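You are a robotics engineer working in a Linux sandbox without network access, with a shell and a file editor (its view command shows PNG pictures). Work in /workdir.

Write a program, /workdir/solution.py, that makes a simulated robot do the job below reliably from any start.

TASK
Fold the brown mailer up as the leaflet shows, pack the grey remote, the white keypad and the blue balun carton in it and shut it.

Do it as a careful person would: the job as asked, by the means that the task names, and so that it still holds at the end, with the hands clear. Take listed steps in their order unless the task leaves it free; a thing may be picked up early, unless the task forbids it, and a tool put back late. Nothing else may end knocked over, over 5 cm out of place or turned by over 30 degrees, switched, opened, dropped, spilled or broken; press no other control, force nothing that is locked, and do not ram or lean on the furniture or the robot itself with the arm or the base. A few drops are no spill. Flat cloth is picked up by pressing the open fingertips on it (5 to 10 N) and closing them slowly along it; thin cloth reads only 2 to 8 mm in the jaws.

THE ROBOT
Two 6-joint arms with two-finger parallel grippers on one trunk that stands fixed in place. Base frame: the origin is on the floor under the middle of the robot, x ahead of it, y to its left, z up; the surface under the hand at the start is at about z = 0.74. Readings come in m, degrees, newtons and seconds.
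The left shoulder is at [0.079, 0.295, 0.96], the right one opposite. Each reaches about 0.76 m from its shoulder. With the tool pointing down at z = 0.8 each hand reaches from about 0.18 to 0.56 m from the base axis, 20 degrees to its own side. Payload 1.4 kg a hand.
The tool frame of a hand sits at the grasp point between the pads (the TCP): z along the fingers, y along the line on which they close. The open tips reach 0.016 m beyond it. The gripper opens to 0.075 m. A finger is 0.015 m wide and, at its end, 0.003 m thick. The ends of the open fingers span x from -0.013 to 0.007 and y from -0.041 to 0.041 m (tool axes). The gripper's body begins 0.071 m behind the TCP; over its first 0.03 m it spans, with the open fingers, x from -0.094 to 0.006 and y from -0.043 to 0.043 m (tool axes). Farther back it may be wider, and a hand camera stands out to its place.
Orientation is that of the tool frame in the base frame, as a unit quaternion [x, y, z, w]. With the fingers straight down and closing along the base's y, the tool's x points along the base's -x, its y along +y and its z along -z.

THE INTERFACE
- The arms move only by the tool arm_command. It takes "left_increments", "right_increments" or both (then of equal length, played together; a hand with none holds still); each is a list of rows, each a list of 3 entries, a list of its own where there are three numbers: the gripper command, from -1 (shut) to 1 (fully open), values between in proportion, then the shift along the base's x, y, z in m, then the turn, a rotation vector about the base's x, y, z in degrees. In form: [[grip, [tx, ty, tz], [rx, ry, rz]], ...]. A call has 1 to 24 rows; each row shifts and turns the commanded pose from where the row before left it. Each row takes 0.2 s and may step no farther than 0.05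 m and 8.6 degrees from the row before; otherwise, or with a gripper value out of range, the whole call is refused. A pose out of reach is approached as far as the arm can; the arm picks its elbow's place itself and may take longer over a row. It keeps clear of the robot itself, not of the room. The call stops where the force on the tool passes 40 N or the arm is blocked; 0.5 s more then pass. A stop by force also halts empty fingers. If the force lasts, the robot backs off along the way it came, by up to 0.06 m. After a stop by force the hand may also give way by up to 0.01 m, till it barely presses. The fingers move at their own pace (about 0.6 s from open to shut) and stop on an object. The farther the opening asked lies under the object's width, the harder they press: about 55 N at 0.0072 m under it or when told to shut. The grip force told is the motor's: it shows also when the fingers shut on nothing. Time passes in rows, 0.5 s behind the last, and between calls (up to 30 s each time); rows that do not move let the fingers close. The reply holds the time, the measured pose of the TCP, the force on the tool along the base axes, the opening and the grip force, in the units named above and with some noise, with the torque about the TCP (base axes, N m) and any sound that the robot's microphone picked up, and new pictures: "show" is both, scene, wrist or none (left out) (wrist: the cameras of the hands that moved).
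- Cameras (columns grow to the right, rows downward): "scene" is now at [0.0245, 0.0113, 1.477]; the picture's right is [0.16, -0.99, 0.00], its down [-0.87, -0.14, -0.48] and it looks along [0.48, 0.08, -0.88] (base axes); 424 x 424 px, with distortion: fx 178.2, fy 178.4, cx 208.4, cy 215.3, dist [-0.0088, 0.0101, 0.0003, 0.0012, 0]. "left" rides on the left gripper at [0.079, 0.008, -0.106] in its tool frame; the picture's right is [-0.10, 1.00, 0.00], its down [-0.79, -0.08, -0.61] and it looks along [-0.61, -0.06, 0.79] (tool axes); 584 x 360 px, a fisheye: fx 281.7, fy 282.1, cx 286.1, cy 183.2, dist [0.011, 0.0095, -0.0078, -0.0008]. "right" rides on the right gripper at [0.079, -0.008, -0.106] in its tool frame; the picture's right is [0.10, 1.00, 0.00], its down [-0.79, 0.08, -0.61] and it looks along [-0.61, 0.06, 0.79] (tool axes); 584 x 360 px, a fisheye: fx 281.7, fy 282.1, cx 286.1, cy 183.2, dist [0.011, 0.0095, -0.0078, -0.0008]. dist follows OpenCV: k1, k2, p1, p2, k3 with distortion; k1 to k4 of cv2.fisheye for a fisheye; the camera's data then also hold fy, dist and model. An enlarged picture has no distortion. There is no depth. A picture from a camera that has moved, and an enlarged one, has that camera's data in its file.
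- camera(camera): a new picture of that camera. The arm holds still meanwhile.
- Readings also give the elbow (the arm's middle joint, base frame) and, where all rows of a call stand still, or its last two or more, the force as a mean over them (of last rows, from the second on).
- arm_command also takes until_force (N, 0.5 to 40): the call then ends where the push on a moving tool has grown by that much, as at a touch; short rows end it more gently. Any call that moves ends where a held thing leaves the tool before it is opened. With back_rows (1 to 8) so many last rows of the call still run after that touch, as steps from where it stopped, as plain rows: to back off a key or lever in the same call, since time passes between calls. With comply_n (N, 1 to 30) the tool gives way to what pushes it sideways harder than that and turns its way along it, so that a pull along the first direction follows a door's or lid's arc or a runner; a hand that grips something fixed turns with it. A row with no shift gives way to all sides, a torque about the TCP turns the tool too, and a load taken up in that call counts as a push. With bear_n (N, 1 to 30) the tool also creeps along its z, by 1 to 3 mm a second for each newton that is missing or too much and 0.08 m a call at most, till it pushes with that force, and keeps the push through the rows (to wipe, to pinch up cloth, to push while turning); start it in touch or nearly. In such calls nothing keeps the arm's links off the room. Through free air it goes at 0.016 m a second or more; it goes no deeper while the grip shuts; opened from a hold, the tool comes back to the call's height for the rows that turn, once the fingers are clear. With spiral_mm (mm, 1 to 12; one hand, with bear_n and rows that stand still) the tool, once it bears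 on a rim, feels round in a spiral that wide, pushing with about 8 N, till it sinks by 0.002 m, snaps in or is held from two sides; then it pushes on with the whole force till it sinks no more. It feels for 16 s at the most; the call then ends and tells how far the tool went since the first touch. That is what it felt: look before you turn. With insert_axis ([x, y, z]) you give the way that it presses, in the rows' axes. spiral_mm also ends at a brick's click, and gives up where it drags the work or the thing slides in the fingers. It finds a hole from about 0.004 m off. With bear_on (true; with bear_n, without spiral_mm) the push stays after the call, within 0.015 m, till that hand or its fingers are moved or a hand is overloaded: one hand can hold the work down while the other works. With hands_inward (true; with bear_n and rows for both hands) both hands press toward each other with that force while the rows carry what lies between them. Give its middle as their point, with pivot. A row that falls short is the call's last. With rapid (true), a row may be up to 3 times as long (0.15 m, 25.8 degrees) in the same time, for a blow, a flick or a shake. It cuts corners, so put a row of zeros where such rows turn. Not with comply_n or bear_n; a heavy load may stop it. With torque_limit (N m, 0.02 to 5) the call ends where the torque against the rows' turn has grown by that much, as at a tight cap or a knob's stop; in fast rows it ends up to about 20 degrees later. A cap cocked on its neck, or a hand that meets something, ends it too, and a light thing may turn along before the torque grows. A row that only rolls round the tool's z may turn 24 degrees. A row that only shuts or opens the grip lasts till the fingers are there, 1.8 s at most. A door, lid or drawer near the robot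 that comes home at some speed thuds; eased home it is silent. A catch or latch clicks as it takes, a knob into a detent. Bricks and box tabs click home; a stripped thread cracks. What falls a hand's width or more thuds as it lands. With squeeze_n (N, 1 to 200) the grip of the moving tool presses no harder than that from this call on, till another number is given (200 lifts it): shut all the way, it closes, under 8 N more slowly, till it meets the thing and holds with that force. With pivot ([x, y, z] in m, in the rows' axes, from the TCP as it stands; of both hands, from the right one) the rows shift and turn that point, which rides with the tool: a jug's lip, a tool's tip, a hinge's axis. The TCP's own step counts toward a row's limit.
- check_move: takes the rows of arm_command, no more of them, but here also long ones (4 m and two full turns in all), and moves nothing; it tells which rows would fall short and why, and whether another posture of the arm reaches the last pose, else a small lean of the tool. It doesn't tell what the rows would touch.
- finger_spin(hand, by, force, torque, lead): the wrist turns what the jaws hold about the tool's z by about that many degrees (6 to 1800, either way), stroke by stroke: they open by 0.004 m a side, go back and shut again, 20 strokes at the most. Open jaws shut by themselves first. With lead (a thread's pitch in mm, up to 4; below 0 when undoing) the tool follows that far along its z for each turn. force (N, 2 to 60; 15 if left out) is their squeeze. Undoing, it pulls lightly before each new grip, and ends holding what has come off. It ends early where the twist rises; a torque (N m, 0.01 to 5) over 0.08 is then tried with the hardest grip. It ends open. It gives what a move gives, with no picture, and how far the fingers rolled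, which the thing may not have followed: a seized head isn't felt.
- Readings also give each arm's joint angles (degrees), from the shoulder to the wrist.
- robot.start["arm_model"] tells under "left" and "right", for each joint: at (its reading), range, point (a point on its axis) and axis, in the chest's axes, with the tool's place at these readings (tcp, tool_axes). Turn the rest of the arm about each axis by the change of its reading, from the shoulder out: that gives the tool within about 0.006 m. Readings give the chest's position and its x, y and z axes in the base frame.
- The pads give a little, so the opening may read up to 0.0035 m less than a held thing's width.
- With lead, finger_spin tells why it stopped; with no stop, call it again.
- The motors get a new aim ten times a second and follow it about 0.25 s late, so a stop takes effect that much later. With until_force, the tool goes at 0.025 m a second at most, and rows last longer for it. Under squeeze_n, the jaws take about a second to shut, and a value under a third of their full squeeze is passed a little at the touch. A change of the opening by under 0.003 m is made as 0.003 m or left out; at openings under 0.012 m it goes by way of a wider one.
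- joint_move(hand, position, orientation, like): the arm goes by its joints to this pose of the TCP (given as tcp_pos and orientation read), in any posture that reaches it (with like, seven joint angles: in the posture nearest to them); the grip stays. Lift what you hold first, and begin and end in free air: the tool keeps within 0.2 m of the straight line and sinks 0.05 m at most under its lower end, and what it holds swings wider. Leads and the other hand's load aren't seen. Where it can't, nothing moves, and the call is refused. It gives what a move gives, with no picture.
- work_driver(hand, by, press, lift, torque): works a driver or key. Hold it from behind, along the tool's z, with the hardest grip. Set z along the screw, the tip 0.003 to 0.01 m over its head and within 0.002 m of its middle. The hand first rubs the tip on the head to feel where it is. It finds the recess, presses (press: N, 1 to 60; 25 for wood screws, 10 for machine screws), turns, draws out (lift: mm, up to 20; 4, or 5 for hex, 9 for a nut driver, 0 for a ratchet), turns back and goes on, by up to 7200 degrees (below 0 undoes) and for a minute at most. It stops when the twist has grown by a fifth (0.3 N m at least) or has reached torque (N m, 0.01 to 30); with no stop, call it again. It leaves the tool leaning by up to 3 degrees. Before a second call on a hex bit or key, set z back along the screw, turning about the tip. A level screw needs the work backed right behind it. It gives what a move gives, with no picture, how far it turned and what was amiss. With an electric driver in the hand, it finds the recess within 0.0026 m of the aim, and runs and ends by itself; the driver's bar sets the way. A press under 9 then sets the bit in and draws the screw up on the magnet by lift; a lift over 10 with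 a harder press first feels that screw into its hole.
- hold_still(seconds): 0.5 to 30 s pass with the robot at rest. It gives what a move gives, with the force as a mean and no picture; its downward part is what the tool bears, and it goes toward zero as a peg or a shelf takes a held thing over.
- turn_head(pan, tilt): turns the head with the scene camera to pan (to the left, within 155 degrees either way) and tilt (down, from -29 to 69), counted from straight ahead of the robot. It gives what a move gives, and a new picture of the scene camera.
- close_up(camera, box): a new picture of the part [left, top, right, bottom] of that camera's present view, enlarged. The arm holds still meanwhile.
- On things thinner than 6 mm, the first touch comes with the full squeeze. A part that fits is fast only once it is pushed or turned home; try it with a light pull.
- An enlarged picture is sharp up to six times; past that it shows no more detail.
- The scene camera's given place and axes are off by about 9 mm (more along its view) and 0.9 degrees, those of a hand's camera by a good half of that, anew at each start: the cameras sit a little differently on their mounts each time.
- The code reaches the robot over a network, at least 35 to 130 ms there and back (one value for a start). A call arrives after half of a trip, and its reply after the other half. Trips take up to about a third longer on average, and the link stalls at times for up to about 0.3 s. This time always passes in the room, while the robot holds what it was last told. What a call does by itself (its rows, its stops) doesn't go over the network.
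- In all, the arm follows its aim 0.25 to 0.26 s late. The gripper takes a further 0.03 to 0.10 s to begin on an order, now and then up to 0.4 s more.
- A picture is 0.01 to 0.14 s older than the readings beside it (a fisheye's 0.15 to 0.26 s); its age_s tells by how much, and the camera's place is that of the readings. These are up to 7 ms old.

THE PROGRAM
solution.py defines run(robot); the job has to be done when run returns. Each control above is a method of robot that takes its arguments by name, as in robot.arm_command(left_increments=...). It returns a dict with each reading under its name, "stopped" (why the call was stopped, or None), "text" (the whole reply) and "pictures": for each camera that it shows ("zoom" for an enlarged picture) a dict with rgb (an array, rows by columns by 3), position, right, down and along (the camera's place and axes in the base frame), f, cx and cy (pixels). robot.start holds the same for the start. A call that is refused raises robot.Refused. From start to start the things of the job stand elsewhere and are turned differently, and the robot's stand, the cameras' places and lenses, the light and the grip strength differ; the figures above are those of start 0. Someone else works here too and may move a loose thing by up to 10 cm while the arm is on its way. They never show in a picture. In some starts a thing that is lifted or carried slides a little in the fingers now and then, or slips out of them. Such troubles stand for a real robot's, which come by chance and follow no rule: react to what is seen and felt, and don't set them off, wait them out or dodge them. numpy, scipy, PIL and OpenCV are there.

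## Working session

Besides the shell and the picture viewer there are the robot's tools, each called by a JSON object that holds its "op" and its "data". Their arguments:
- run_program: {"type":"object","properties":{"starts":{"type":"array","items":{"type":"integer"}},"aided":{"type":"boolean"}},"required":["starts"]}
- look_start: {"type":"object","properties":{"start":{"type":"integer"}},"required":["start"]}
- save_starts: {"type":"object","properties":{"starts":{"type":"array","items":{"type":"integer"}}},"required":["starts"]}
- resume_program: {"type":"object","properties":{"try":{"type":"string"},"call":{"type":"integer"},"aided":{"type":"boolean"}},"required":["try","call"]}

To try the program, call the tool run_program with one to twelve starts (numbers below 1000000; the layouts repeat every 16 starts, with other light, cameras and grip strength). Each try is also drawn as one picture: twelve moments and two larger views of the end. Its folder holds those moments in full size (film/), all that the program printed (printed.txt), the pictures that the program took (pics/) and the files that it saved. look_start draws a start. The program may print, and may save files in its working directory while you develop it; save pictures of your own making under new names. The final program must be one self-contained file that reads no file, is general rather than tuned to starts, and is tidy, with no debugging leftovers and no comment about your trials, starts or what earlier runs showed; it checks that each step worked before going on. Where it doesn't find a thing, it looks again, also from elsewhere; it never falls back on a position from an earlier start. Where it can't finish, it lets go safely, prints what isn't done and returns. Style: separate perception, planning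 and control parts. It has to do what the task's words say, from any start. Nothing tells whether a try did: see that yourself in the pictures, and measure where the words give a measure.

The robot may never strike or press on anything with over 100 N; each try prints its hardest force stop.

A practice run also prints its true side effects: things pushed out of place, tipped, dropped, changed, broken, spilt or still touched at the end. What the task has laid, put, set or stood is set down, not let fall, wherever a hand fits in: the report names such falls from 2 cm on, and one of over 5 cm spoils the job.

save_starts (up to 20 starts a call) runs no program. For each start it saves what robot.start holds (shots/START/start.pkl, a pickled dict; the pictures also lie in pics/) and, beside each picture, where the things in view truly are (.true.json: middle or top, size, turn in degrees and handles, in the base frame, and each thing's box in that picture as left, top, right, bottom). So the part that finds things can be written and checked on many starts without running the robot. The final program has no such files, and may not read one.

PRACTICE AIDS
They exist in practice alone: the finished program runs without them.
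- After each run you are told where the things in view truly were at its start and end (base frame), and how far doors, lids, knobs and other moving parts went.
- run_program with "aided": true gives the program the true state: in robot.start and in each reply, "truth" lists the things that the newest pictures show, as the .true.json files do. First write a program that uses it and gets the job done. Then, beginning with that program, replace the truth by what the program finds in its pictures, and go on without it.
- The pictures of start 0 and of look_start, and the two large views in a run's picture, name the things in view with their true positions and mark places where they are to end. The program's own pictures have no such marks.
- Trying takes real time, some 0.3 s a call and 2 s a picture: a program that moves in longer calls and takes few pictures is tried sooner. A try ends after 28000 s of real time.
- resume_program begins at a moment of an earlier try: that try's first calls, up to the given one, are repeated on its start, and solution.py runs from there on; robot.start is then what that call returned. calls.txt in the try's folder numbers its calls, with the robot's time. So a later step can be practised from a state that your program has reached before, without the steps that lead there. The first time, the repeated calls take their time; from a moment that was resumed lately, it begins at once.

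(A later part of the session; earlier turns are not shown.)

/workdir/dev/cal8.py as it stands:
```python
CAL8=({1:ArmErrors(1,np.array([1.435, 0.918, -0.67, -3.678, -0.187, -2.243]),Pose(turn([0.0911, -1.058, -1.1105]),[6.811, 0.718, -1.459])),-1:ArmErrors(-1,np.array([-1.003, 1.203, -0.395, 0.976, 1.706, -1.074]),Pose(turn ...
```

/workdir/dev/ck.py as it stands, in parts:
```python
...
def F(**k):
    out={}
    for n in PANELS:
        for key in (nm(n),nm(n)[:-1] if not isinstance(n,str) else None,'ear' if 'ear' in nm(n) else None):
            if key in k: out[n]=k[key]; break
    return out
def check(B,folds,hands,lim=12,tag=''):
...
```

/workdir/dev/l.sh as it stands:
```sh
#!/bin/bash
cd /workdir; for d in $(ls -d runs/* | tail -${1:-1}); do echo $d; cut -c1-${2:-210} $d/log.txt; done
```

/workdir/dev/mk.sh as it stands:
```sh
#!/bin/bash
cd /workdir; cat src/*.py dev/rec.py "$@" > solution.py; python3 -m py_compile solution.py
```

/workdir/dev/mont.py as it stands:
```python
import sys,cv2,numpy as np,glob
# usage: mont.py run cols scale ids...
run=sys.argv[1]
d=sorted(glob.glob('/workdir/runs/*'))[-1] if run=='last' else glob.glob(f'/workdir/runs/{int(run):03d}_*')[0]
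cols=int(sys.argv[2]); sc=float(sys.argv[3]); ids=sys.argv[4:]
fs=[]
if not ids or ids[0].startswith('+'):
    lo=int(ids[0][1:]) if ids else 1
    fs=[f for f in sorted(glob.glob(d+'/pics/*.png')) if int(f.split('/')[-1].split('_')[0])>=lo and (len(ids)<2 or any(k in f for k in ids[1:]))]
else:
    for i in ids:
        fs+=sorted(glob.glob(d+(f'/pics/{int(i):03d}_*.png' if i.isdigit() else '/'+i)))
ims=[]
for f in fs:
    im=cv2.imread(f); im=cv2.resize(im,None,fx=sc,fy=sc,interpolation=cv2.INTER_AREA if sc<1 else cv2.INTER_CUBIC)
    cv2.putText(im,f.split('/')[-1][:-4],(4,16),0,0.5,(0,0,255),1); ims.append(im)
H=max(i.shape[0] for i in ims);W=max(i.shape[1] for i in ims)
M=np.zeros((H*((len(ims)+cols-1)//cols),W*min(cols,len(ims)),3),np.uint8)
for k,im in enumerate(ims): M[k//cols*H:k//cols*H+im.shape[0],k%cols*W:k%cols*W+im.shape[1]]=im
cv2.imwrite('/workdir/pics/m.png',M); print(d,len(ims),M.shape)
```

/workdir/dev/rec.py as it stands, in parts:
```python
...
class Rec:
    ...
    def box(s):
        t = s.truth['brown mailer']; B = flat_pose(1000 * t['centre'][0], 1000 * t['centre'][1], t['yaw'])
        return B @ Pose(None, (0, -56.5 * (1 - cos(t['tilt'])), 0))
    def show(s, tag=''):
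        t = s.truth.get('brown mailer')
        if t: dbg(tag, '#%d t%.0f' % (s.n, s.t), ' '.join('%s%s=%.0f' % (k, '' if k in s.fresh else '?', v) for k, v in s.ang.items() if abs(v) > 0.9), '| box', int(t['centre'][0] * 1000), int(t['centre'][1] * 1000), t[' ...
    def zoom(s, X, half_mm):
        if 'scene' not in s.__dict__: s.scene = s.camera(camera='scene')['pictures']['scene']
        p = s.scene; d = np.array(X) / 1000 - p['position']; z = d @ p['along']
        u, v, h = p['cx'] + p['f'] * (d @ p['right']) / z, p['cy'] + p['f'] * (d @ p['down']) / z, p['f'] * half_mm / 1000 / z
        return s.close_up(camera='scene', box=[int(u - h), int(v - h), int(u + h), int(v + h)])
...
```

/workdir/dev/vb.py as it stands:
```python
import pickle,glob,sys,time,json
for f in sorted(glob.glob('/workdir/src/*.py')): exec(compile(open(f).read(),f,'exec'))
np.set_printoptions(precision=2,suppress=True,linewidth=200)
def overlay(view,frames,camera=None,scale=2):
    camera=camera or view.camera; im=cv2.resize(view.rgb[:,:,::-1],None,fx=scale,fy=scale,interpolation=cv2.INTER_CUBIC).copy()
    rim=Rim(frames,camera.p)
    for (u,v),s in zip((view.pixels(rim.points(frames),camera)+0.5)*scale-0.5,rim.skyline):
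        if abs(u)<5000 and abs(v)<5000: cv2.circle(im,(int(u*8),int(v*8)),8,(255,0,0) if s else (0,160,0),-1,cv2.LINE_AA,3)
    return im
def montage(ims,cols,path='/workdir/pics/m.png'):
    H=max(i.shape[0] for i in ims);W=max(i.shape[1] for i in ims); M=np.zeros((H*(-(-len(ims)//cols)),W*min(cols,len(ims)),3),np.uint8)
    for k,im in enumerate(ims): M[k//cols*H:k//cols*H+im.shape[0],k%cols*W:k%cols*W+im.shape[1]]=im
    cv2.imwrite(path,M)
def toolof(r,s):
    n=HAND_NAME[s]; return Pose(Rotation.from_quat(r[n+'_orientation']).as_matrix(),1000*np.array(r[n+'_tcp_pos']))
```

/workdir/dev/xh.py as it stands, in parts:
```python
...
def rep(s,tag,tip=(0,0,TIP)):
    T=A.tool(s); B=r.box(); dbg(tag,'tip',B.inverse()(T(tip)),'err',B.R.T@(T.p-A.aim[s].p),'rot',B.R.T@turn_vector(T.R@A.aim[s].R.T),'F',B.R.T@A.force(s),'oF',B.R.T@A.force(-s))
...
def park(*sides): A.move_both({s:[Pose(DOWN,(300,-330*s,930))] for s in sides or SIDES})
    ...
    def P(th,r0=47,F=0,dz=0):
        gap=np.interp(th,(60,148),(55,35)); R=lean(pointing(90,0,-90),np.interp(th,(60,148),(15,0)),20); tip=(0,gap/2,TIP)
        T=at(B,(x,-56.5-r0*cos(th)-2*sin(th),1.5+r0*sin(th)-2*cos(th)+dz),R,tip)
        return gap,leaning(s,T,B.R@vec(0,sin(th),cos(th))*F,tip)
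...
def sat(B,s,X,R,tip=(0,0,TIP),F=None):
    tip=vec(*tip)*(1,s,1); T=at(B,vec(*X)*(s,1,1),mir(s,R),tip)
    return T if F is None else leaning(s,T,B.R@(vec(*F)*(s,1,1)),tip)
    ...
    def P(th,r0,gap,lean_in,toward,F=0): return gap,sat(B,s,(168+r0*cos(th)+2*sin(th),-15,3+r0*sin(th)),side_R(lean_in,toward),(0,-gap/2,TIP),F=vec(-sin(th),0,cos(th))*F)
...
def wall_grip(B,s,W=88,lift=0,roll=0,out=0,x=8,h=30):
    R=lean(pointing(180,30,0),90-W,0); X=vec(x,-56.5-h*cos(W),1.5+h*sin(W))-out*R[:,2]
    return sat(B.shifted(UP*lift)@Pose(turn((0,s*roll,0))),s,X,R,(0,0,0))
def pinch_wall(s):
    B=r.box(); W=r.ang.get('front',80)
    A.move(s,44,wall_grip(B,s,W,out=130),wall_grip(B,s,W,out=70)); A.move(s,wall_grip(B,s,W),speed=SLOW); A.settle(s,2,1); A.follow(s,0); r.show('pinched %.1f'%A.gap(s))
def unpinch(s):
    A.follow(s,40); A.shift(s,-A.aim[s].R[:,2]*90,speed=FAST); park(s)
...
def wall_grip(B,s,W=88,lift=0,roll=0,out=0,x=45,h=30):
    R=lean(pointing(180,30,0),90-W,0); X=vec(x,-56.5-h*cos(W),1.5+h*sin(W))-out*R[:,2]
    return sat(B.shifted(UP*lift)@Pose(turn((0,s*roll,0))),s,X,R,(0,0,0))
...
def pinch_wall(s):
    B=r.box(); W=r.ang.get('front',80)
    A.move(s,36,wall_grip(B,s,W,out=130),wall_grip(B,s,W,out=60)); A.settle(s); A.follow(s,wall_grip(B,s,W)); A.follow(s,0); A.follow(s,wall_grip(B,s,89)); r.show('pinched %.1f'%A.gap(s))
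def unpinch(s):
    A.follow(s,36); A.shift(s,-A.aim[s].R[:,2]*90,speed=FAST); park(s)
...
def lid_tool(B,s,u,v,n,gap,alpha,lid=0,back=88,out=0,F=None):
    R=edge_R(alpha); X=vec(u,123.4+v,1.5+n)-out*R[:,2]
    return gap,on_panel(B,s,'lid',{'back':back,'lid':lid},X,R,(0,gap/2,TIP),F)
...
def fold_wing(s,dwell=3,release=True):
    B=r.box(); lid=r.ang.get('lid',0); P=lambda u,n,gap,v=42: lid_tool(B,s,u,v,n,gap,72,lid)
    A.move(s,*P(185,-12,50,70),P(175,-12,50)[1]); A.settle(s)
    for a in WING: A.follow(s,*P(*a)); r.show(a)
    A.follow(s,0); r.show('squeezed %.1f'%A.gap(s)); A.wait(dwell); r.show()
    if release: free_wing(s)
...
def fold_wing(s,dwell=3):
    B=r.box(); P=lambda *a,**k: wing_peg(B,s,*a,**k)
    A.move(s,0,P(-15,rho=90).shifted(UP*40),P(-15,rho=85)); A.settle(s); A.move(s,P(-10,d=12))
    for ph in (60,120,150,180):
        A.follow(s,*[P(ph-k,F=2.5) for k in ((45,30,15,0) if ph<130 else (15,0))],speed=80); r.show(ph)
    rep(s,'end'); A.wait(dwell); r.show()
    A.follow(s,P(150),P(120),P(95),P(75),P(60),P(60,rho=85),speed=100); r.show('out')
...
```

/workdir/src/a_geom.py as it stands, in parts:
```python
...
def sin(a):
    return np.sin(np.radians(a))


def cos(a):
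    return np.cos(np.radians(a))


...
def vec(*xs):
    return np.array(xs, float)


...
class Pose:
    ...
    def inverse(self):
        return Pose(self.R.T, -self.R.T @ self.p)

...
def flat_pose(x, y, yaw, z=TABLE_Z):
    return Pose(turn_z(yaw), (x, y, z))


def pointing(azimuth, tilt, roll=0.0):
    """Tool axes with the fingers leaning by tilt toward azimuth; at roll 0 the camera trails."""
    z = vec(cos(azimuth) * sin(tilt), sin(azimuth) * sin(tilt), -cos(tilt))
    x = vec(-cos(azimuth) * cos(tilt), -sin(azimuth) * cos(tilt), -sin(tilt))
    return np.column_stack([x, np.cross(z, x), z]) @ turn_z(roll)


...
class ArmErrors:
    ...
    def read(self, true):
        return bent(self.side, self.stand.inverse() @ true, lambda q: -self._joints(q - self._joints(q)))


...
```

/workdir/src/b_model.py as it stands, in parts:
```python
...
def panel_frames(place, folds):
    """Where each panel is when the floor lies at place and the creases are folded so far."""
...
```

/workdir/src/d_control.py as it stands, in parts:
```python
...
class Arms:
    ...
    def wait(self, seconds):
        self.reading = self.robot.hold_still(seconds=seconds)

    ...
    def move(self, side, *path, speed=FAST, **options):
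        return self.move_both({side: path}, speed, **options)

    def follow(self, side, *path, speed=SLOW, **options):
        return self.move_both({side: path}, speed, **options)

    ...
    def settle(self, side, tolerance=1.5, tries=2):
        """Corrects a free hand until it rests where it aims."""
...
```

{"op": "resume_program", "data": {"try": "069_start8", "call": 298, "aided": true}}

```text
start 8: the program ran to its end; ended at 604 s after 35 calls; force stops 0; side effects: none; picture: runs/074_start8/film.png
truly, at the start (base frame, m): brown mailer middle [0.404, -0.056, 0.741], turned -81.0 degrees; grey remote middle [0.433, 0.285, 0.748], turned -63.0 degrees; brown mailer inside top [0.408, -0.055, 0.743], turned -81.0 degrees; white keypad middle [0.31, -0.368, 0.748], turned 151.0 degrees; blue balun carton middle [0.486, -0.356, 0.748], turned 136.0 degrees; brown mailer left front ear middle [0.298, 0.049, 0.741], turned to -0.0 degrees (shut 90.0, open 0.0); brown mailer right front ear middle [0.334, -0.188, 0.741], turned to -0.0 degrees (shut 90.0, open 0.0); brown mailer left outer wall middle [0.384, 0.075, 0.741], turned to -0.0 degrees (shut 90.0, open 0.0); brown mailer left wall top middle [0.378, 0.111, 0.741], turned to 0.0 degrees (shut 90.0, open 0.0); brown mailer front wall middle [0.315, -0.069, 0.741], turned to 0.0 degrees (shut 90.0, open 0.0); brown mailer right wall top middle [0.429, -0.223, 0.741], turned to 0.0 degrees (shut 90.0, open 0.0); brown mailer right inner wall middle [0.435, -0.259, 0.741], turned to 0.0 degrees (shut 90.0, open 0.0); brown mailer left inner wall middle [0.372, 0.147, 0.741], turned to 0.0 degrees (shut 90.0, open 0.0); brown mailer right outer wall middle [0.424, -0.186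, 0.741], turned to -0.0 degrees (shut 90.0, open 0.0); brown mailer left back ear middle [0.473, 0.076, 0.741], turned to 0.0 degrees (shut 90.0, open 0.0); brown mailer right back ear middle [0.509, -0.161, 0.741], turned to 0.0 degrees (shut 90.0, open 0.0)
truly, at the end (base frame, m): brown mailer middle [0.386, -0.016, 0.741], turned -91.0 degrees; grey remote middle [0.444, 0.196, 0.748], turned -61.0 degrees; brown mailer inside top [0.39, -0.016, 0.743], turned -91.0 degrees; white keypad middle [0.31, -0.368, 0.748], turned 151.0 degrees; blue balun carton middle [0.486, -0.356, 0.748], turned 136.0 degrees; brown mailer right lid wing middle [0.44, -0.128, 0.863], turned to 0.1 degrees (shut 90.0, open 0.0); brown mailer right wall top middle [0.384, -0.111, 0.809], turned to 88.1 degrees (shut 90.0, open 0.0); brown mailer right outer wall middle [0.384, -0.114, 0.775], turned to 89.6 degrees (shut 90.0, open 0.0); brown mailer left lid wing middle [0.441, 0.095, 0.863], turned to 3.7 degrees (shut 90.0, open 0.0); brown mailer right inner wall middle [0.385, -0.107, 0.776], turned to 91.3 degrees (shut 90.0, open 0.0); brown mailer left wall top middle [0.387, 0.08, 0.809], turned to 84.7 degrees (shut 90.0, open 0.0); brown mailer right back ear middle [0.416, -0.111, 0.774], turned to 89.5 degrees (shut 90.0, open 0.0); brown mailer left outer wall middle [0.387, 0.083, 0.775], turned to 89.6 degrees (shut 90.0, open 0.0); brown mailer left inner wall middle [0.387, 0.076, 0.776], turned to 94.6 degrees (shut 90.0, open 0.0); brown mailer tuck flap middle [0.412, -0.016, 0.91], turned to 104.5 degrees (shut 90.0, open 0.0); brown mailer lid middle [0.442, -0.016, 0.863], turned to 0.9 degrees (shut 90.0, open 0.0)
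truly, parts that move: brown mailer left front ear turns from 90 (shut) to 0 (open) degrees: -0 at the start, -0 to -0 on the way, -0 at the end; brown mailer right front ear turns from 90 (shut) to 0 (open) degrees: -0 at the start, -0 to 89.5 on the way, 89.5 at the end; brown mailer left outer wall turns from 90 (shut) to 0 (open) degrees: -0 at the start, -0 to 89.6 on the way, 89.6 at the end; brown mailer left wall top turns from 90 (shut) to 0 (open) degrees: 0 at the start, 0 to 84.8 on the way, 84.7 at the end; brown mailer front wall turns from 90 (shut) to 0 (open) degrees: 0 at the start, 0 to 89.4 on the way, 89.4 at the end; brown mailer right wall top turns from 90 (shut) to 0 (open) degrees: 0 at the start, 0 to 88.1 on the way, 88.1 at the end; brown mailer right inner wall turns from 90 (shut) to 0 (open) degrees: 0 at the start, 0 to 91.3 on the way, 91.3 at the end; brown mailer left inner wall turns from 90 (shut) to 0 (open) degrees: 0 at the start, 0 to 94.6 on the way, 94.6 at the end
```

```bash
cd /workdir; dev/l.sh | sed -E 's/(fear|bear|outer|inner|top)[LR]\??=[0-9]+ //g'; python3 dev/mont.py last 2 1 +2
```

```text
runs/074_start8
start #2 t540 front=89 back=89 lid=2 wingL=6 | box 417 -14 -90.0 tilt 2
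free #6 t547 front?=89 back?=89 lid?=2 wingL=6 tuck=-1 | box 383 -11 -90.0 
lid pinched 2.2 #12 t558 front=89 back=89 lid=1 wingL=4 tuck=-1 | box 383 -15 -91.0 tilt 1
5 #19 t569 front=89 back=89 wingL=4 tuck=12 | box 385 -15 -91.0 tilt 1
 tip [ 23.7  55.9 220.7] err [ 1.6 12.9 -0.1] rot [ 3.7 -0.   0.2] F [0.2 8.9 0.9] oF [ 0.5 -6.6  1.4]
25 #20 t570 front=89 back=90 lid=1 wingL=5 tuck=18 | box 386 -14 -92.0 
 tip [ 23.6  46.1 218.9] err [-1.4 16.3  4.7] rot [4.9 0.9 0.2] F [ 1.5 10.5  3.2] oF [-3.6 -2.1  2.7]
50 #21 t571 front=89 back=90 lid=2 wingL=5 tuck=30 | box 387 -14 -92.0 
 tip [ 22.8  35.5 211.9] err [-5.5 17.8 11.7] rot [5.1 2.4 0.4] F [0.1 7.8 7.1] oF [-1.9 -7.4 -0.3]
75 #22 t572 front=89 back=90 lid=2 wingL=5 tuck=67 | box 386 -14 -92.0 
 tip [ 21.4  26.1 193.4] err [-9.6 11.4 10.9] rot [3.7 2.8 0.7] F [0.6 7.1 5.2] oF [-3.9  1.4  3.1]
100 #23 t573 front?=89 back=90 lid=2 wingL=3 tuck=105 | box 387 -15 -91.0 
 tip [ 28.1  14.2 169.4] err [-4.  -2.9  4.7] rot [-0.8  1.8  0.5] F [ 0.8 -1.6  5.6] oF [-0.8  2.7  3.7]
120 #24 t574 front?=89 back=90 lid=2 wingL=3 tuck=125 | box 388 -15 -91.0 
 tip [ 29.   18.9 155.7] err [-3.4 -4.5  5.3] rot [-1.2  1.8  0.7] F [-0.4 -1.9  5.3] oF [-1.8  1.1  2.4]
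138 #25 t575 front?=89 back=90 lid=2 wingL=3 tuck=144 | box 388 -16 -91.0 
 tip [ 28.2  24.6 136.9] err [-2.9 -3.9  3.7] rot [-1.5  1.   0.6] F [ 0.2 -1.4  5.3] oF [-1.2  2.6  2.4]
 #26 t576 front?=89 back=90 lid=1 wingL=2 tuck=157 | box 389 -16 -90.0 
squeezed 8.2 #27 t577 front?=89 back=90 wingL=3 tuck=172 | box 385 -15 -91.0 
 #30 t592 front?=89 back=90 lid=1 wingL=2 tuck=172 | box 385 -15 -91.0 
out #31 t596 front=89 back=90 wingL=2 tuck=104 | box 386 -16 -91.0 
tuck done #34 t604 front?=89 back?=90 wingL=4 tuck=104 | box 386 -16 -91.0 
/workdir/runs/074_start8 3 (848, 848, 3)
```

View /workdir/pics/m.png

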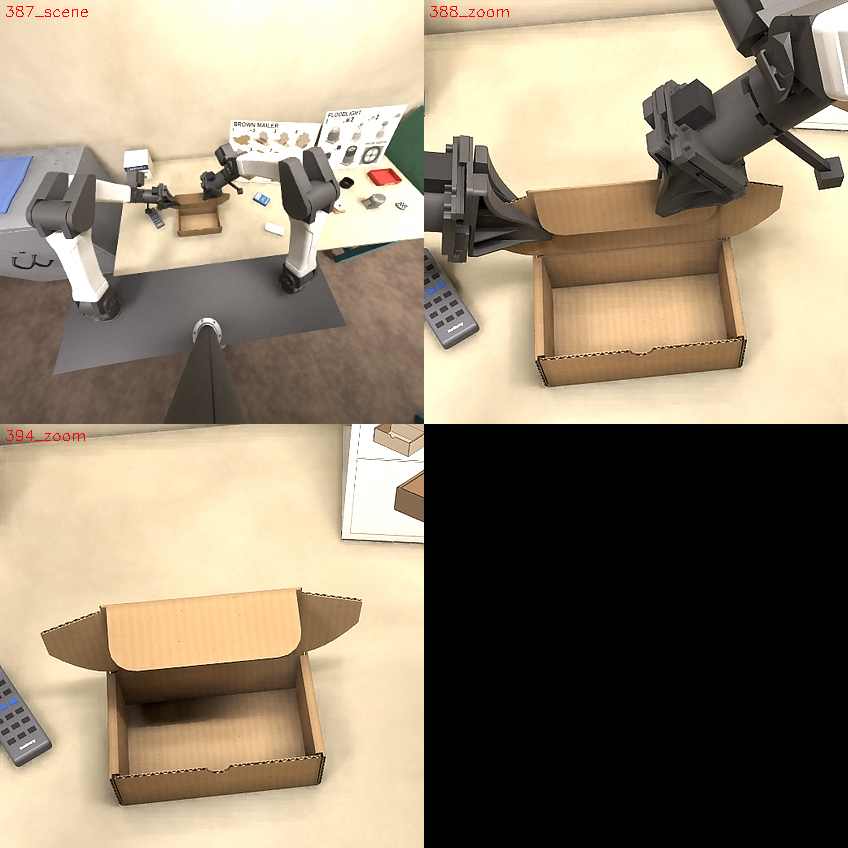

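```bash
cd /workdir; tail -3 runs/074_start8/calls.txt | cut -c1-150; cat > dev/x5.py <<'E'
def body():
    pinch_wall(-1); fold_wing(1); park(1); unpinch(-1); r.show('free'); r.zoom(r.box()((0,56,100)),200)
    pinch_wall(1); fold_wing(-1); park(-1); unpinch(1); r.show('free'); r.zoom(r.box()((0,56,100)),200)
E
dev/mk.sh dev/cal8.py dev/xh.py dev/x5.py
```

```text
331 599.7 s arm_command
332 603.9 s arm_command
333 603.9 s close_up
```

{"op": "resume_program", "data": {"try": "074_start8", "call": 332, "aided": true}}

```text
start 8: the program ran to its end; ended at 680 s after 48 calls; force stops 0; side effects: none; picture: runs/075_start8/film.png
truly, at the start (base frame, m): brown mailer middle [0.404, -0.056, 0.741], turned -81.0 degrees; grey remote middle [0.433, 0.285, 0.748], turned -63.0 degrees; brown mailer inside top [0.408, -0.055, 0.743], turned -81.0 degrees; white keypad middle [0.31, -0.368, 0.748], turned 151.0 degrees; blue balun carton middle [0.486, -0.356, 0.748], turned 136.0 degrees; brown mailer left front ear middle [0.298, 0.049, 0.741], turned to -0.0 degrees (shut 90.0, open 0.0); brown mailer right front ear middle [0.334, -0.188, 0.741], turned to -0.0 degrees (shut 90.0, open 0.0); brown mailer left outer wall middle [0.384, 0.075, 0.741], turned to -0.0 degrees (shut 90.0, open 0.0); brown mailer left wall top middle [0.378, 0.111, 0.741], turned to 0.0 degrees (shut 90.0, open 0.0); brown mailer front wall middle [0.315, -0.069, 0.741], turned to 0.0 degrees (shut 90.0, open 0.0); brown mailer right wall top middle [0.429, -0.223, 0.741], turned to 0.0 degrees (shut 90.0, open 0.0); brown mailer right inner wall middle [0.435, -0.259, 0.741], turned to 0.0 degrees (shut 90.0, open 0.0); brown mailer left inner wall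 middle [0.372, 0.147, 0.741], turned to 0.0 degrees (shut 90.0, open 0.0); brown mailer right outer wall middle [0.424, -0.186, 0.741], turned to -0.0 degrees (shut 90.0, open 0.0); brown mailer left back ear middle [0.473, 0.076, 0.741], turned to 0.0 degrees (shut 90.0, open 0.0); brown mailer right back ear middle [0.509, -0.161, 0.741], turned to 0.0 degrees (shut 90.0, open 0.0)
truly, at the end (base frame, m): brown mailer middle [0.394, -0.019, 0.741], turned -93.0 degrees; grey remote middle [0.444, 0.196, 0.748], turned -61.0 degrees; brown mailer inside top [0.398, -0.019, 0.743], turned -93.0 degrees; white keypad middle [0.31, -0.368, 0.748], turned 151.0 degrees; blue balun carton middle [0.486, -0.356, 0.748], turned 136.0 degrees; brown mailer right wall top middle [0.389, -0.114, 0.809], turned to 88.2 degrees (shut 90.0, open 0.0); brown mailer right lid wing middle [0.424, -0.106, 0.864], turned to 94.6 degrees (shut 90.0, open 0.0); brown mailer right front ear middle [0.357, -0.112, 0.774], turned to 89.5 degrees (shut 90.0, open 0.0); brown mailer right outer wall middle [0.389, -0.117, 0.775], turned to 89.6 degrees (shut 90.0, open 0.0); brown mailer right inner wall middle [0.389, -0.11, 0.776], turned to 91.1 degrees (shut 90.0, open 0.0); brown mailer right back ear middle [0.421, -0.116, 0.774], turned to 89.5 degrees (shut 90.0, open 0.0); brown mailer left lid wing middle [0.437, 0.08, 0.864], turned to 56.4 degrees (shut 90.0, open 0.0); brown mailer left wall top middle [0.398, 0.076, 0.809], turned to 83.7 degrees (shut 90.0, open 0.0); brown mailer left outer wall middle [0.399, 0.079, 0.775], turned to 89.6 degrees (shut 90.0, open 0.0); brown mailer left inner wall middle [0.398, 0.072, 0.776], turned to 95.7 degrees (shut 90.0, open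 0.0); brown mailer tuck flap middle [0.425, -0.021, 0.912], turned to 103.9 degrees (shut 90.0, open 0.0)
truly, parts that move: brown mailer left front ear turns from 90 (shut) to 0 (open) degrees: -0 at the start, -0 to 89.5 on the way, 89.5 at the end; brown mailer right front ear turns from 90 (shut) to 0 (open) degrees: -0 at the start, -0 to 89.5 on the way, 89.5 at the end; brown mailer left outer wall turns from 90 (shut) to 0 (open) degrees: -0 at the start, -0 to 89.6 on the way, 89.6 at the end; brown mailer left wall top turns from 90 (shut) to 0 (open) degrees: 0 at the start, 0 to 84.8 on the way, 83.7 at the end; brown mailer front wall turns from 90 (shut) to 0 (open) degrees: 0 at the start, 0 to 91.1 on the way, 88.9 at the end; brown mailer right wall top turns from 90 (shut) to 0 (open) degrees: 0 at the start, 0 to 88.2 on the way, 88.2 at the end; brown mailer right inner wall turns from 90 (shut) to 0 (open) degrees: 0 at the start, 0 to 91.3 on the way, 91.1 at the end; brown mailer left inner wall turns from 90 (shut) to 0 (open) degrees: 0 at the start, 0 to 95.7 on the way, 95.7 at the end
```

```bash
cd /workdir; dev/l.sh | sed -E 's/(fear|bear|outer|inner|top)[LR]\??=[0-9]+ //g'; python3 dev/mont.py last 2 0.7 +2
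```

```text
runs/075_start8
pinched 1.9 #8 t616 wingL=4 tuck?=104 front=90 lid=2 back=90 | box 390 -18 -91.0 tilt 2
60 #14 t624 wingR=46 wingL?=4 tuck?=104 front=91 lid?=2 back=91 | box 384 -19 -93.0 tilt 2
120 #15 t626 wingR=118 wingL?=4 tuck?=104 front=89 lid=2 back?=91 | box 386 -16 -91.0 
150 #16 t626 wingR=143 wingL?=4 tuck=104 front=89 lid=-1 back?=91 | box 387 -15 -91.0 
170 #17 t628 wingR=163 wingL?=4 tuck=104 front=89 lid=-2 back?=91 | box 387 -15 -91.0 
end tip [ 48.6  48.2 108.1] err [-2.8 -6.  -7.2] rot [-1.3 -0.1  1.3] F [ 2.3 -4.3  3.9] oF [-2.7 -2.1  1.9]
 #18 t631 wingR=166 wingL?=4 tuck=104 front=89 lid=-2 back?=91 | box 388 -15 -91.0 
out #19 t634 wingR=95 wingL?=4 tuck?=104 front=89 lid?=-2 back=89 | box 388 -15 -91.0 
free #23 t642 wingR=95 wingL=4 tuck=104 front?=89 back?=89 | box 387 -15 -91.0 
pinched 1.9 #32 t653 wingR=95 wingL?=4 tuck?=104 front=89 back=89 | box 387 -16 -91.0 
60 #38 t661 wingR?=95 wingL=54 tuck?=104 front=91 back?=89 | box 387 -16 -91.0 tilt 2
120 #39 t663 wingR?=95 wingL=99 tuck?=104 front=89 lid=-3 back?=89 | box 392 -19 -93.0 
150 #40 t664 wingR?=95 wingL=117 tuck=104 front=88 lid=-5 back?=89 | box 395 -19 -93.0 
170 #41 t665 wingR?=95 wingL=127 tuck=104 front=87 lid=-7 back?=89 | box 398 -19 -94.0 
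end tip [-47.1  27.4 109.1] err [ 5.9 -9.8 -6.1] rot [-1.5  0.6 -2.7] F [-0.9 -4.1  3.2] oF [-1.5  2.2 -1.9]
 #42 t668 wingR?=95 wingL=126 tuck=104 front=87 lid=-8 back?=89 | box 398 -19 -94.0 tilt 1
out #43 t672 wingR?=95 wingL=56 tuck?=104 front=89 lid?=-8 back?=89 | box 394 -19 -93.0 
free #47 t680 wingR=95 wingL=56 tuck?=104 front?=89 lid?=-1 back?=89 | box 394 -19 -93.0 
/workdir/runs/075_start8 3 (594, 594, 3)
```

```bash
cd /workdir; cat dev/t10.py; python3 dev/t10.py 075 -1 38 42;  python3 dev/t10.py 075 1 14 18; cat > dev/x5.py <<'E'
def body():
    s=-1; B=r.box(); r.zoom(B((0,30,90)),170); r.camera(camera='right'); r.camera(camera='left'); r.show()
E
dev/mk.sh dev/cal8.py dev/xh.py dev/x5.py
```

```text
exec(open('/workdir/dev/ck.py').read()); exec(open('/workdir/dev/cal8.py').read())
import pickle,sys,glob
np.set_printoptions(precision=1,suppress=True)
c=pickle.load(open(glob.glob('/workdir/runs/%03d_*/rec.pkl'%int(sys.argv[1]))[0],'rb')); s=int(sys.argv[2]); N=HAND_NAME[s]
for k in c[int(sys.argv[3]):int(sys.argv[4])+1]:
    r=k['r']
    if N+'_tcp_pos' not in r: continue
    T=CAL8[0][s].true(Pose(Rotation.from_quat(r[N+'_orientation']).as_matrix(),1000*np.array(r[N+'_tcp_pos'])))
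    t=k['box']; B=flat_pose(1000*t['centre'][0],1000*t['centre'][1],t['yaw']); L=B.inverse()@T; g=1000*r[N+'_finger_gap']
    print(k['n'],'tips',L((0,g/2,16)),L((0,-g/2,16)),'z',L.R[:,2]*100,'F',B.R.T@r[N+'_ft_force'])
38 tips [-112.    20.   115.9] [-112.    20.   115.9] z [ 80.7  19.4 -55.8] F [-2.7  4.1 -2.2]
39 tips [-73.1   5.  107.7] [-73.1   5.  107.7] z [ 65.4  57.6 -49.1] F [-1.2 -0.7  3.8]
40 tips [-55.1  17.4 108.1] [-55.1  17.4 108.1] z [ 55.7  70.6 -43.6] F [-0.3 -0.9  3.5]
41 tips [-47.1  27.4 109.1] [-47.1  27.4 109.1] z [ 47.   79.  -39.3] F [-0.9 -4.1  3.2]
42 tips [-48.5  30.  110.3] [-48.5  30.  110.3] z [ 45.7  80.  -38.9] F [-1.6 -3.3  1.8]
14 tips [109.4  31.3 114.2] [109.4  31.3 114.2] z [-81.4  17.  -55.6] F [ 3.5  4.6 -1.7]
15 tips [ 70.4  17.9 108.5] [ 70.4  17.9 108.5] z [-67.7  55.7 -48.1] F [2.  0.2 3.4]
16 tips [ 54.8  35.  109.5] [ 54.8  35.  109.5] z [-56.9  70.6 -42.1] F [ 2.3 -0.6  3.5]
17 tips [ 48.6  48.2 108.1] [ 48.6  48.2 108.1] z [-49.5  77.8 -38.7] F [ 2.3 -4.3  3.9]
18 tips [ 49.1  51.1 112.6] [ 49.1  51.1 112.6] z [-48.5  79.3 -36.9] F [ 2.1 -2.8  3.8]
```

{"op": "resume_program", "data": {"try": "075_start8", "call": 374, "aided": true}}

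```text
start 8: the program ran to its end; ended at 670 s after 5 calls; force stops 0; side effects: spares box front is still touched; spares box left dust is still touched; picture: runs/076_start8/film.png
truly, at the start (base frame, m): brown mailer middle [0.404, -0.056, 0.741], turned -81.0 degrees; grey remote middle [0.433, 0.285, 0.748], turned -63.0 degrees; brown mailer inside top [0.408, -0.055, 0.743], turned -81.0 degrees; white keypad middle [0.31, -0.368, 0.748], turned 151.0 degrees; blue balun carton middle [0.486, -0.356, 0.748], turned 136.0 degrees; brown mailer left front ear middle [0.298, 0.049, 0.741], turned to -0.0 degrees (shut 90.0, open 0.0); brown mailer right front ear middle [0.334, -0.188, 0.741], turned to -0.0 degrees (shut 90.0, open 0.0); brown mailer left outer wall middle [0.384, 0.075, 0.741], turned to -0.0 degrees (shut 90.0, open 0.0); brown mailer left wall top middle [0.378, 0.111, 0.741], turned to 0.0 degrees (shut 90.0, open 0.0); brown mailer front wall middle [0.315, -0.069, 0.741], turned to 0.0 degrees (shut 90.0, open 0.0); brown mailer right wall top middle [0.429, -0.223, 0.741], turned to 0.0 degrees (shut 90.0, open 0.0); brown mailer right inner wall middle [0.435, -0.259, 0.741], turned to 0.0 degrees (shut 90.0, open 0.0); brown mailer left inner wall middle [0.372, 0.147, 0.741], turned to 0.0 degrees (shut 90.0, open 0.0); brown mailer right outer wall middle [0.424, -0.186, 0.741], turned to -0.0 degrees (shut 90.0, open 0.0); brown mailer left back ear middle [0.473, 0.076, 0.741], turned to 0.0 degrees (shut 90.0, open 0.0); brown mailer right back ear middle [0.509, -0.161, 0.741], turned to 0.0 degrees (shut 90.0, open 0.0)
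truly, at the end (base frame, m): brown mailer middle [0.398, -0.019, 0.742], turned -94.0 degrees; grey remote middle [0.444, 0.196, 0.748], turned -61.0 degrees; brown mailer inside top [0.402, -0.019, 0.744], turned -94.0 degrees; white keypad middle [0.31, -0.368, 0.748], turned 151.0 degrees; brown mailer front wall middle [0.341, -0.015, 0.776], turned to 87.0 degrees (shut 90.0, open 0.0); brown mailer left lid wing middle [0.456, 0.05, 0.867], turned to 126.2 degrees (shut 90.0, open 0.0); brown mailer left wall top middle [0.405, 0.076, 0.81], turned to 83.8 degrees (shut 90.0, open 0.0); brown mailer right front ear middle [0.36, -0.112, 0.776], turned to 89.5 degrees (shut 90.0, open 0.0); brown mailer lid middle [0.471, -0.023, 0.862], turned to -7.9 degrees (shut 90.0, open 0.0); brown mailer right inner wall middle [0.393, -0.11, 0.776], turned to 91.1 degrees (shut 90.0, open 0.0); brown mailer right outer wall middle [0.393, -0.117, 0.776], turned to 89.6 degrees (shut 90.0, open 0.0); brown mailer tuck flap middle [0.453, -0.022, 0.915], turned to 104.0 degrees (shut 90.0, open 0.0); brown mailer right wall top middle [0.393, -0.114, 0.809], turned to 88.2 degrees (shut 90.0, open 0.0); brown mailer left inner wall middle [0.404, 0.072, 0.777], turned to 95.6 degrees (shut 90.0, open 0.0); brown mailer left back ear middle [0.438, 0.074, 0.776], turned to 89.5 degrees (shut 90.0, open 0.0); brown mailer left outer wall middle [0.405, 0.08, 0.776], turned to 89.6 degrees (shut 90.0, open 0.0)
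truly, parts that move: brown mailer left front ear turns from 90 (shut) to 0 (open) degrees: -0 at the start, -0 to 89.5 on the way, 89.5 at the end; brown mailer right front ear turns from 90 (shut) to 0 (open) degrees: -0 at the start, -0 to 89.5 on the way, 89.5 at the end; brown mailer left outer wall turns from 90 (shut) to 0 (open) degrees: -0 at the start, -0 to 89.6 on the way, 89.6 at the end; brown mailer left wall top turns from 90 (shut) to 0 (open) degrees: 0 at the start, 0 to 84.7 on the way, 83.8 at the end; brown mailer front wall turns from 90 (shut) to 0 (open) degrees: 0 at the start, 0 to 91.1 on the way, 87 at the end; brown mailer right wall top turns from 90 (shut) to 0 (open) degrees: 0 at the start, 0 to 88.2 on the way, 88.2 at the end; brown mailer right inner wall turns from 90 (shut) to 0 (open) degrees: 0 at the start, 0 to 91.3 on the way, 91.1 at the end; brown mailer left inner wall turns from 90 (shut) to 0 (open) degrees: 0 at the start, 0 to 95.6 on the way, 95.6 at the end
```

```bash
cd /workdir; python3 dev/mont.py last 2 1 +3
```

```text
/workdir/runs/076_start8 4 (848, 1168, 3)
```

View /workdir/pics/m.png

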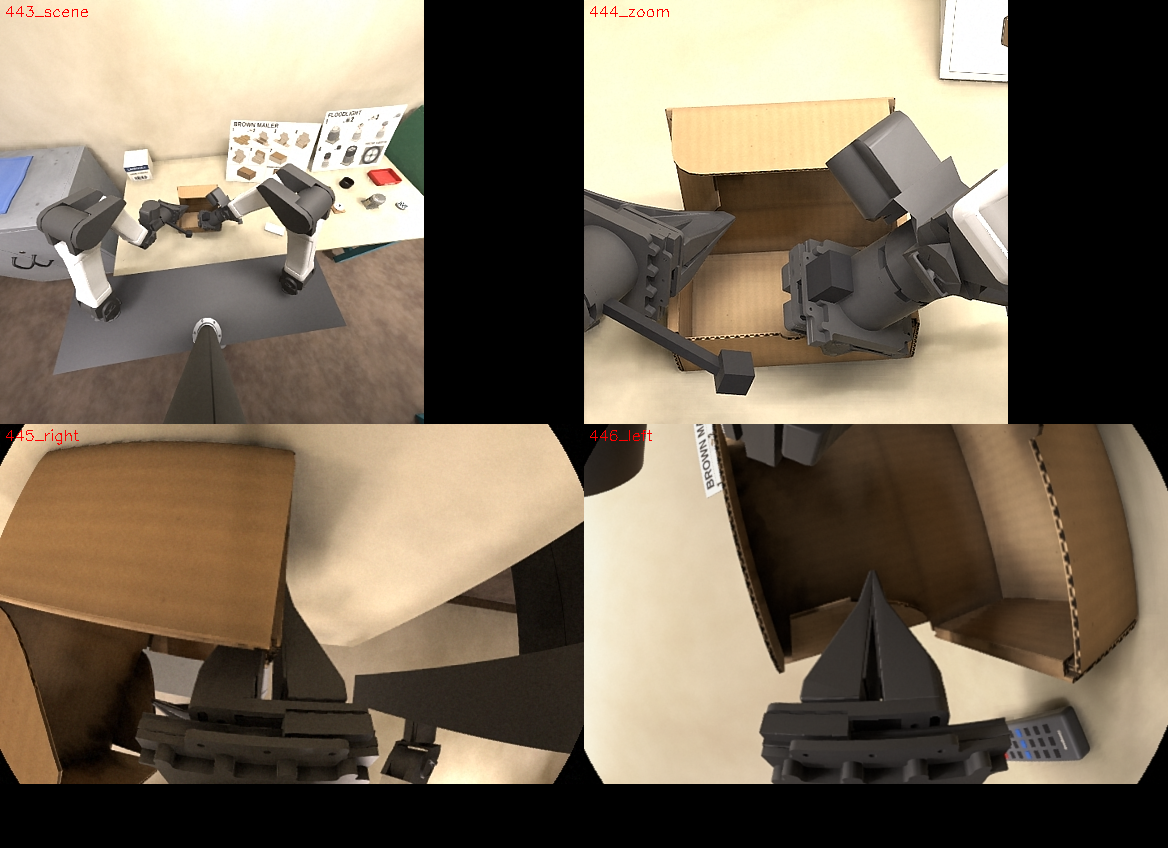

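```bash
cd /workdir; cat >> dev/xh.py <<'E'
def wing_peg(B,s,ph,lid=0,rho=35,F=0,d=5,v=55):
    L=panel_frames(B,{'back':88,'lid':lid})['lid']; n=vec(-sin(ph),0,cos(ph))
    X=vec(87.1,123.4+v,1.5)+rho*vec(cos(ph),0,sin(ph))-d*n
    R=pointing(np.interp(ph,(0,60,100,170),(185,168,150,128)),np.interp(ph,(0,100,170),(55,64,70)),90)
    return sat(B,s,(B.inverse()@L)(X),R,F=F*(B.inverse()@L).R@n)
def fold_wing(s,dwell=3):
    B=r.box(); P=lambda *a,**k: wing_peg(B,s,*a,**k)
    A.move(s,0,P(20,rho=130),P(-15,rho=90)); A.settle(s); A.move(s,P(-10,d=12))
    for ph in (60,120,150,170):
        A.follow(s,*[P(ph-k,F=3.5) for k in ((45,30,15,0) if ph<130 else (15,0))],speed=80); r.show(ph)
    rep(s,'end'); A.wait(dwell); r.show()
    A.follow(s,P(150),P(120),P(95),P(75),P(60),P(60,rho=85),speed=100); r.show('out')
E
cat > dev/t9.py <<'E'
exec(open('/workdir/dev/ck.py').read()); exec(open('/workdir/dev/xh.py').read())
base=dict(front=88,back=88,ear=90,outer=90,top=88,inner=92)
s=1; B=flat_pose(385,-10,-90); H=lid_tool(B,-1,70,36,1.5,3,73)
for ph in (0,60,100,140,170):
    check(B,F(**base,tuck=104,wingR=ph),{s:(0,wing_peg(B,s,ph)),-s:(2,wall_grip(B,-s))},tag=ph)
check(B,F(**base,tuck=108),{s:(0,wing_peg(B,s,-15,rho=90))},tag=ph)
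E
python3 dev/t9.py; cat > dev/x5.py <<'E'
def body():
    A.opening[1]=0; fold_wing(-1); park(-1); unpinch(1); r.show('free'); r.zoom(r.box()((0,56,100)),200)
E
dev/mk.sh dev/cal8.py dev/xh.py dev/x5.py
```

```text
0 | R q[ 3 48 77 57 35 -4] tip/wingR:-1 finger/wingR:-0 | L q[ 38  27 127  -1  62 -45] tip/front:-0 finger/front:-0 | arms 151 (rail,tip)
60 | R q[  3  30 116  11  33  28] tip/wingR:-0 | L q[ 38  27 127  -1  62 -45] tip/front:-0 finger/front:-0 | arms 124 (rail,tip)
100 | R q[  7  22 140 -33  44  60] tip/wingR:1 | L q[ 38  27 127  -1  62 -45] tip/front:-0 finger/front:-0 | arms 99 (rail,tip)
140 | R q[ 15  24 148 -56  60  76] tip/wingR:3 | L q[ 38  27 127  -1  62 -45] tip/front:-0 finger/front:-0 | arms 83 (rail,cam)
170 | R q[ 20  28 149 -66  73  84] tip/wingR:1 finger/tuck:4 | L q[ 38  27 127  -1  62 -45] tip/front:-0 finger/front:-0 | arms 49 (rail,cam)
170 | R q[ -3  57  61  73  36 -14]
```

{"op": "resume_program", "data": {"try": "075_start8", "call": 364, "aided": true}}

```text
start 8: the program ran to its end; ended at 680 s after 18 calls; force stops 0; side effects: none; picture: runs/077_start8/film.png
truly, at the start (base frame, m): brown mailer middle [0.404, -0.056, 0.741], turned -81.0 degrees; grey remote middle [0.433, 0.285, 0.748], turned -63.0 degrees; brown mailer inside top [0.408, -0.055, 0.743], turned -81.0 degrees; white keypad middle [0.31, -0.368, 0.748], turned 151.0 degrees; blue balun carton middle [0.486, -0.356, 0.748], turned 136.0 degrees; brown mailer left front ear middle [0.298, 0.049, 0.741], turned to -0.0 degrees (shut 90.0, open 0.0); brown mailer right front ear middle [0.334, -0.188, 0.741], turned to -0.0 degrees (shut 90.0, open 0.0); brown mailer left outer wall middle [0.384, 0.075, 0.741], turned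 to -0.0 degrees (shut 90.0, open 0.0); brown mailer left wall top middle [0.378, 0.111, 0.741], turned to 0.0 degrees (shut 90.0, open 0.0); brown mailer front wall middle [0.315, -0.069, 0.741], turned to 0.0 degrees (shut 90.0, open 0.0); brown mailer right wall top middle [0.429, -0.223, 0.741], turned to 0.0 degrees (shut 90.0, open 0.0); brown mailer right inner wall middle [0.435, -0.259, 0.741], turned to 0.0 degrees (shut 90.0, open 0.0); brown mailer left inner wall middle [0.372, 0.147, 0.741], turned to 0.0 degrees (shut 90.0, open 0.0); brown mailer right outer wall middle [0.424, -0.186, 0.741], turned to -0.0 degrees (shut 90.0, open 0.0); brown mailer left back ear middle [0.473, 0.076, 0.741], turned to 0.0 degrees (shut 90.0, open 0.0); brown mailer right back ear middle [0.509, -0.161, 0.741], turned to 0.0 degrees (shut 90.0, open 0.0)
truly, at the end (base frame, m): brown mailer middle [0.392, -0.019, 0.741], turned -93.0 degrees; grey remote middle [0.444, 0.196, 0.748], turned -61.0 degrees; brown mailer inside top [0.396, -0.019, 0.743], turned -93.0 degrees; white keypad middle [0.31, -0.368, 0.748], turned 151.0 degrees; blue balun carton middle [0.486, -0.356, 0.748], turned 136.0 degrees; brown mailer right wall top middle [0.388, -0.114, 0.809], turned to 88.2 degrees (shut 90.0, open 0.0); brown mailer right lid wing middle [0.421, -0.106, 0.864], turned to 94.6 degrees (shut 90.0, open 0.0); brown mailer right outer wall middle [0.387, -0.118, 0.775], turned to 89.6 degrees (shut 90.0, open 0.0); brown mailer right inner wall middle [0.388, -0.111, 0.776], turned to 91.2 degrees (shut 90.0, open 0.0); brown mailer left wall top middle [0.397, 0.076, 0.809], turned to 84.0 degrees (shut 90.0, open 0.0); brown mailer left lid wing middle [0.43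, 0.069, 0.864], turned to 82.7 degrees (shut 90.0, open 0.0); brown mailer left front ear middle [0.365, 0.077, 0.774], turned to 89.5 degrees (shut 90.0, open 0.0); brown mailer left outer wall middle [0.397, 0.079, 0.775], turned to 89.6 degrees (shut 90.0, open 0.0); brown mailer left inner wall middle [0.397, 0.072, 0.776], turned to 95.4 degrees (shut 90.0, open 0.0); brown mailer left back ear middle [0.429, 0.074, 0.774], turned to 89.5 degrees (shut 90.0, open 0.0); brown mailer tuck flap middle [0.421, -0.021, 0.911], turned to 104.0 degrees (shut 90.0, open 0.0)
truly, parts that move: brown mailer left front ear turns from 90 (shut) to 0 (open) degrees: -0 at the start, -0 to 89.5 on the way, 89.5 at the end; brown mailer right front ear turns from 90 (shut) to 0 (open) degrees: -0 at the start, -0 to -0 on the way, -0 at the end; brown mailer left outer wall turns from 90 (shut) to 0 (open) degrees: -0 at the start, -0 to 89.6 on the way, 89.6 at the end; brown mailer left wall top turns from 90 (shut) to 0 (open) degrees: 0 at the start, 0 to 84.7 on the way, 84 at the end; brown mailer front wall turns from 90 (shut) to 0 (open) degrees: 0 at the start, 0 to 91 on the way, 88.9 at the end; brown mailer right wall top turns from 90 (shut) to 0 (open) degrees: 0 at the start, 0 to 88.2 on the way, 88.2 at the end; brown mailer right inner wall turns from 90 (shut) to 0 (open) degrees: 0 at the start, 0 to 91.3 on the way, 91.2 at the end; brown mailer left inner wall turns from 90 (shut) to 0 (open) degrees: 0 at the start, 0 to 95.4 on the way, 95.4 at the end
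```

```bash
cd /workdir; dev/l.sh | sed -E 's/(fear|bear|outer|inner|top)[LR]\??=[0-9]+ //g'
```

```text
runs/077_start8
60 #7 t662 front=91 back=91 wingR?=95 lid?=1 wingL=49 | box 386 -15 -91.0 tilt 2
120 #8 t664 front=89 back?=91 wingR?=95 lid=1 wingL=114 tuck=104 | box 388 -18 -92.0 
150 #9 t664 front=89 back?=91 wingR?=95 wingL=135 tuck=104 | box 390 -19 -92.0 
170 #10 t666 front=89 back?=91 wingR?=95 lid=-3 wingL=144 tuck=104 | box 392 -20 -93.0 
end tip [-59.5  41.  120.5] err [ 2.5 -6.4 -5.1] rot [-1.   0.2 -1.5] F [-1.5 -0.9  4.4] oF [0.5 1.9 0.6]
 #11 t669 front=89 back?=91 wingR?=95 lid=-3 wingL=145 tuck=104 | box 393 -20 -93.0 
out #12 t672 front=89 back=89 wingR?=95 lid?=-3 wingL=83 tuck?=104 | box 392 -19 -93.0 
free #16 t680 front?=89 back?=89 wingR=95 wingL=83 tuck=104 | box 392 -19 -93.0 
```

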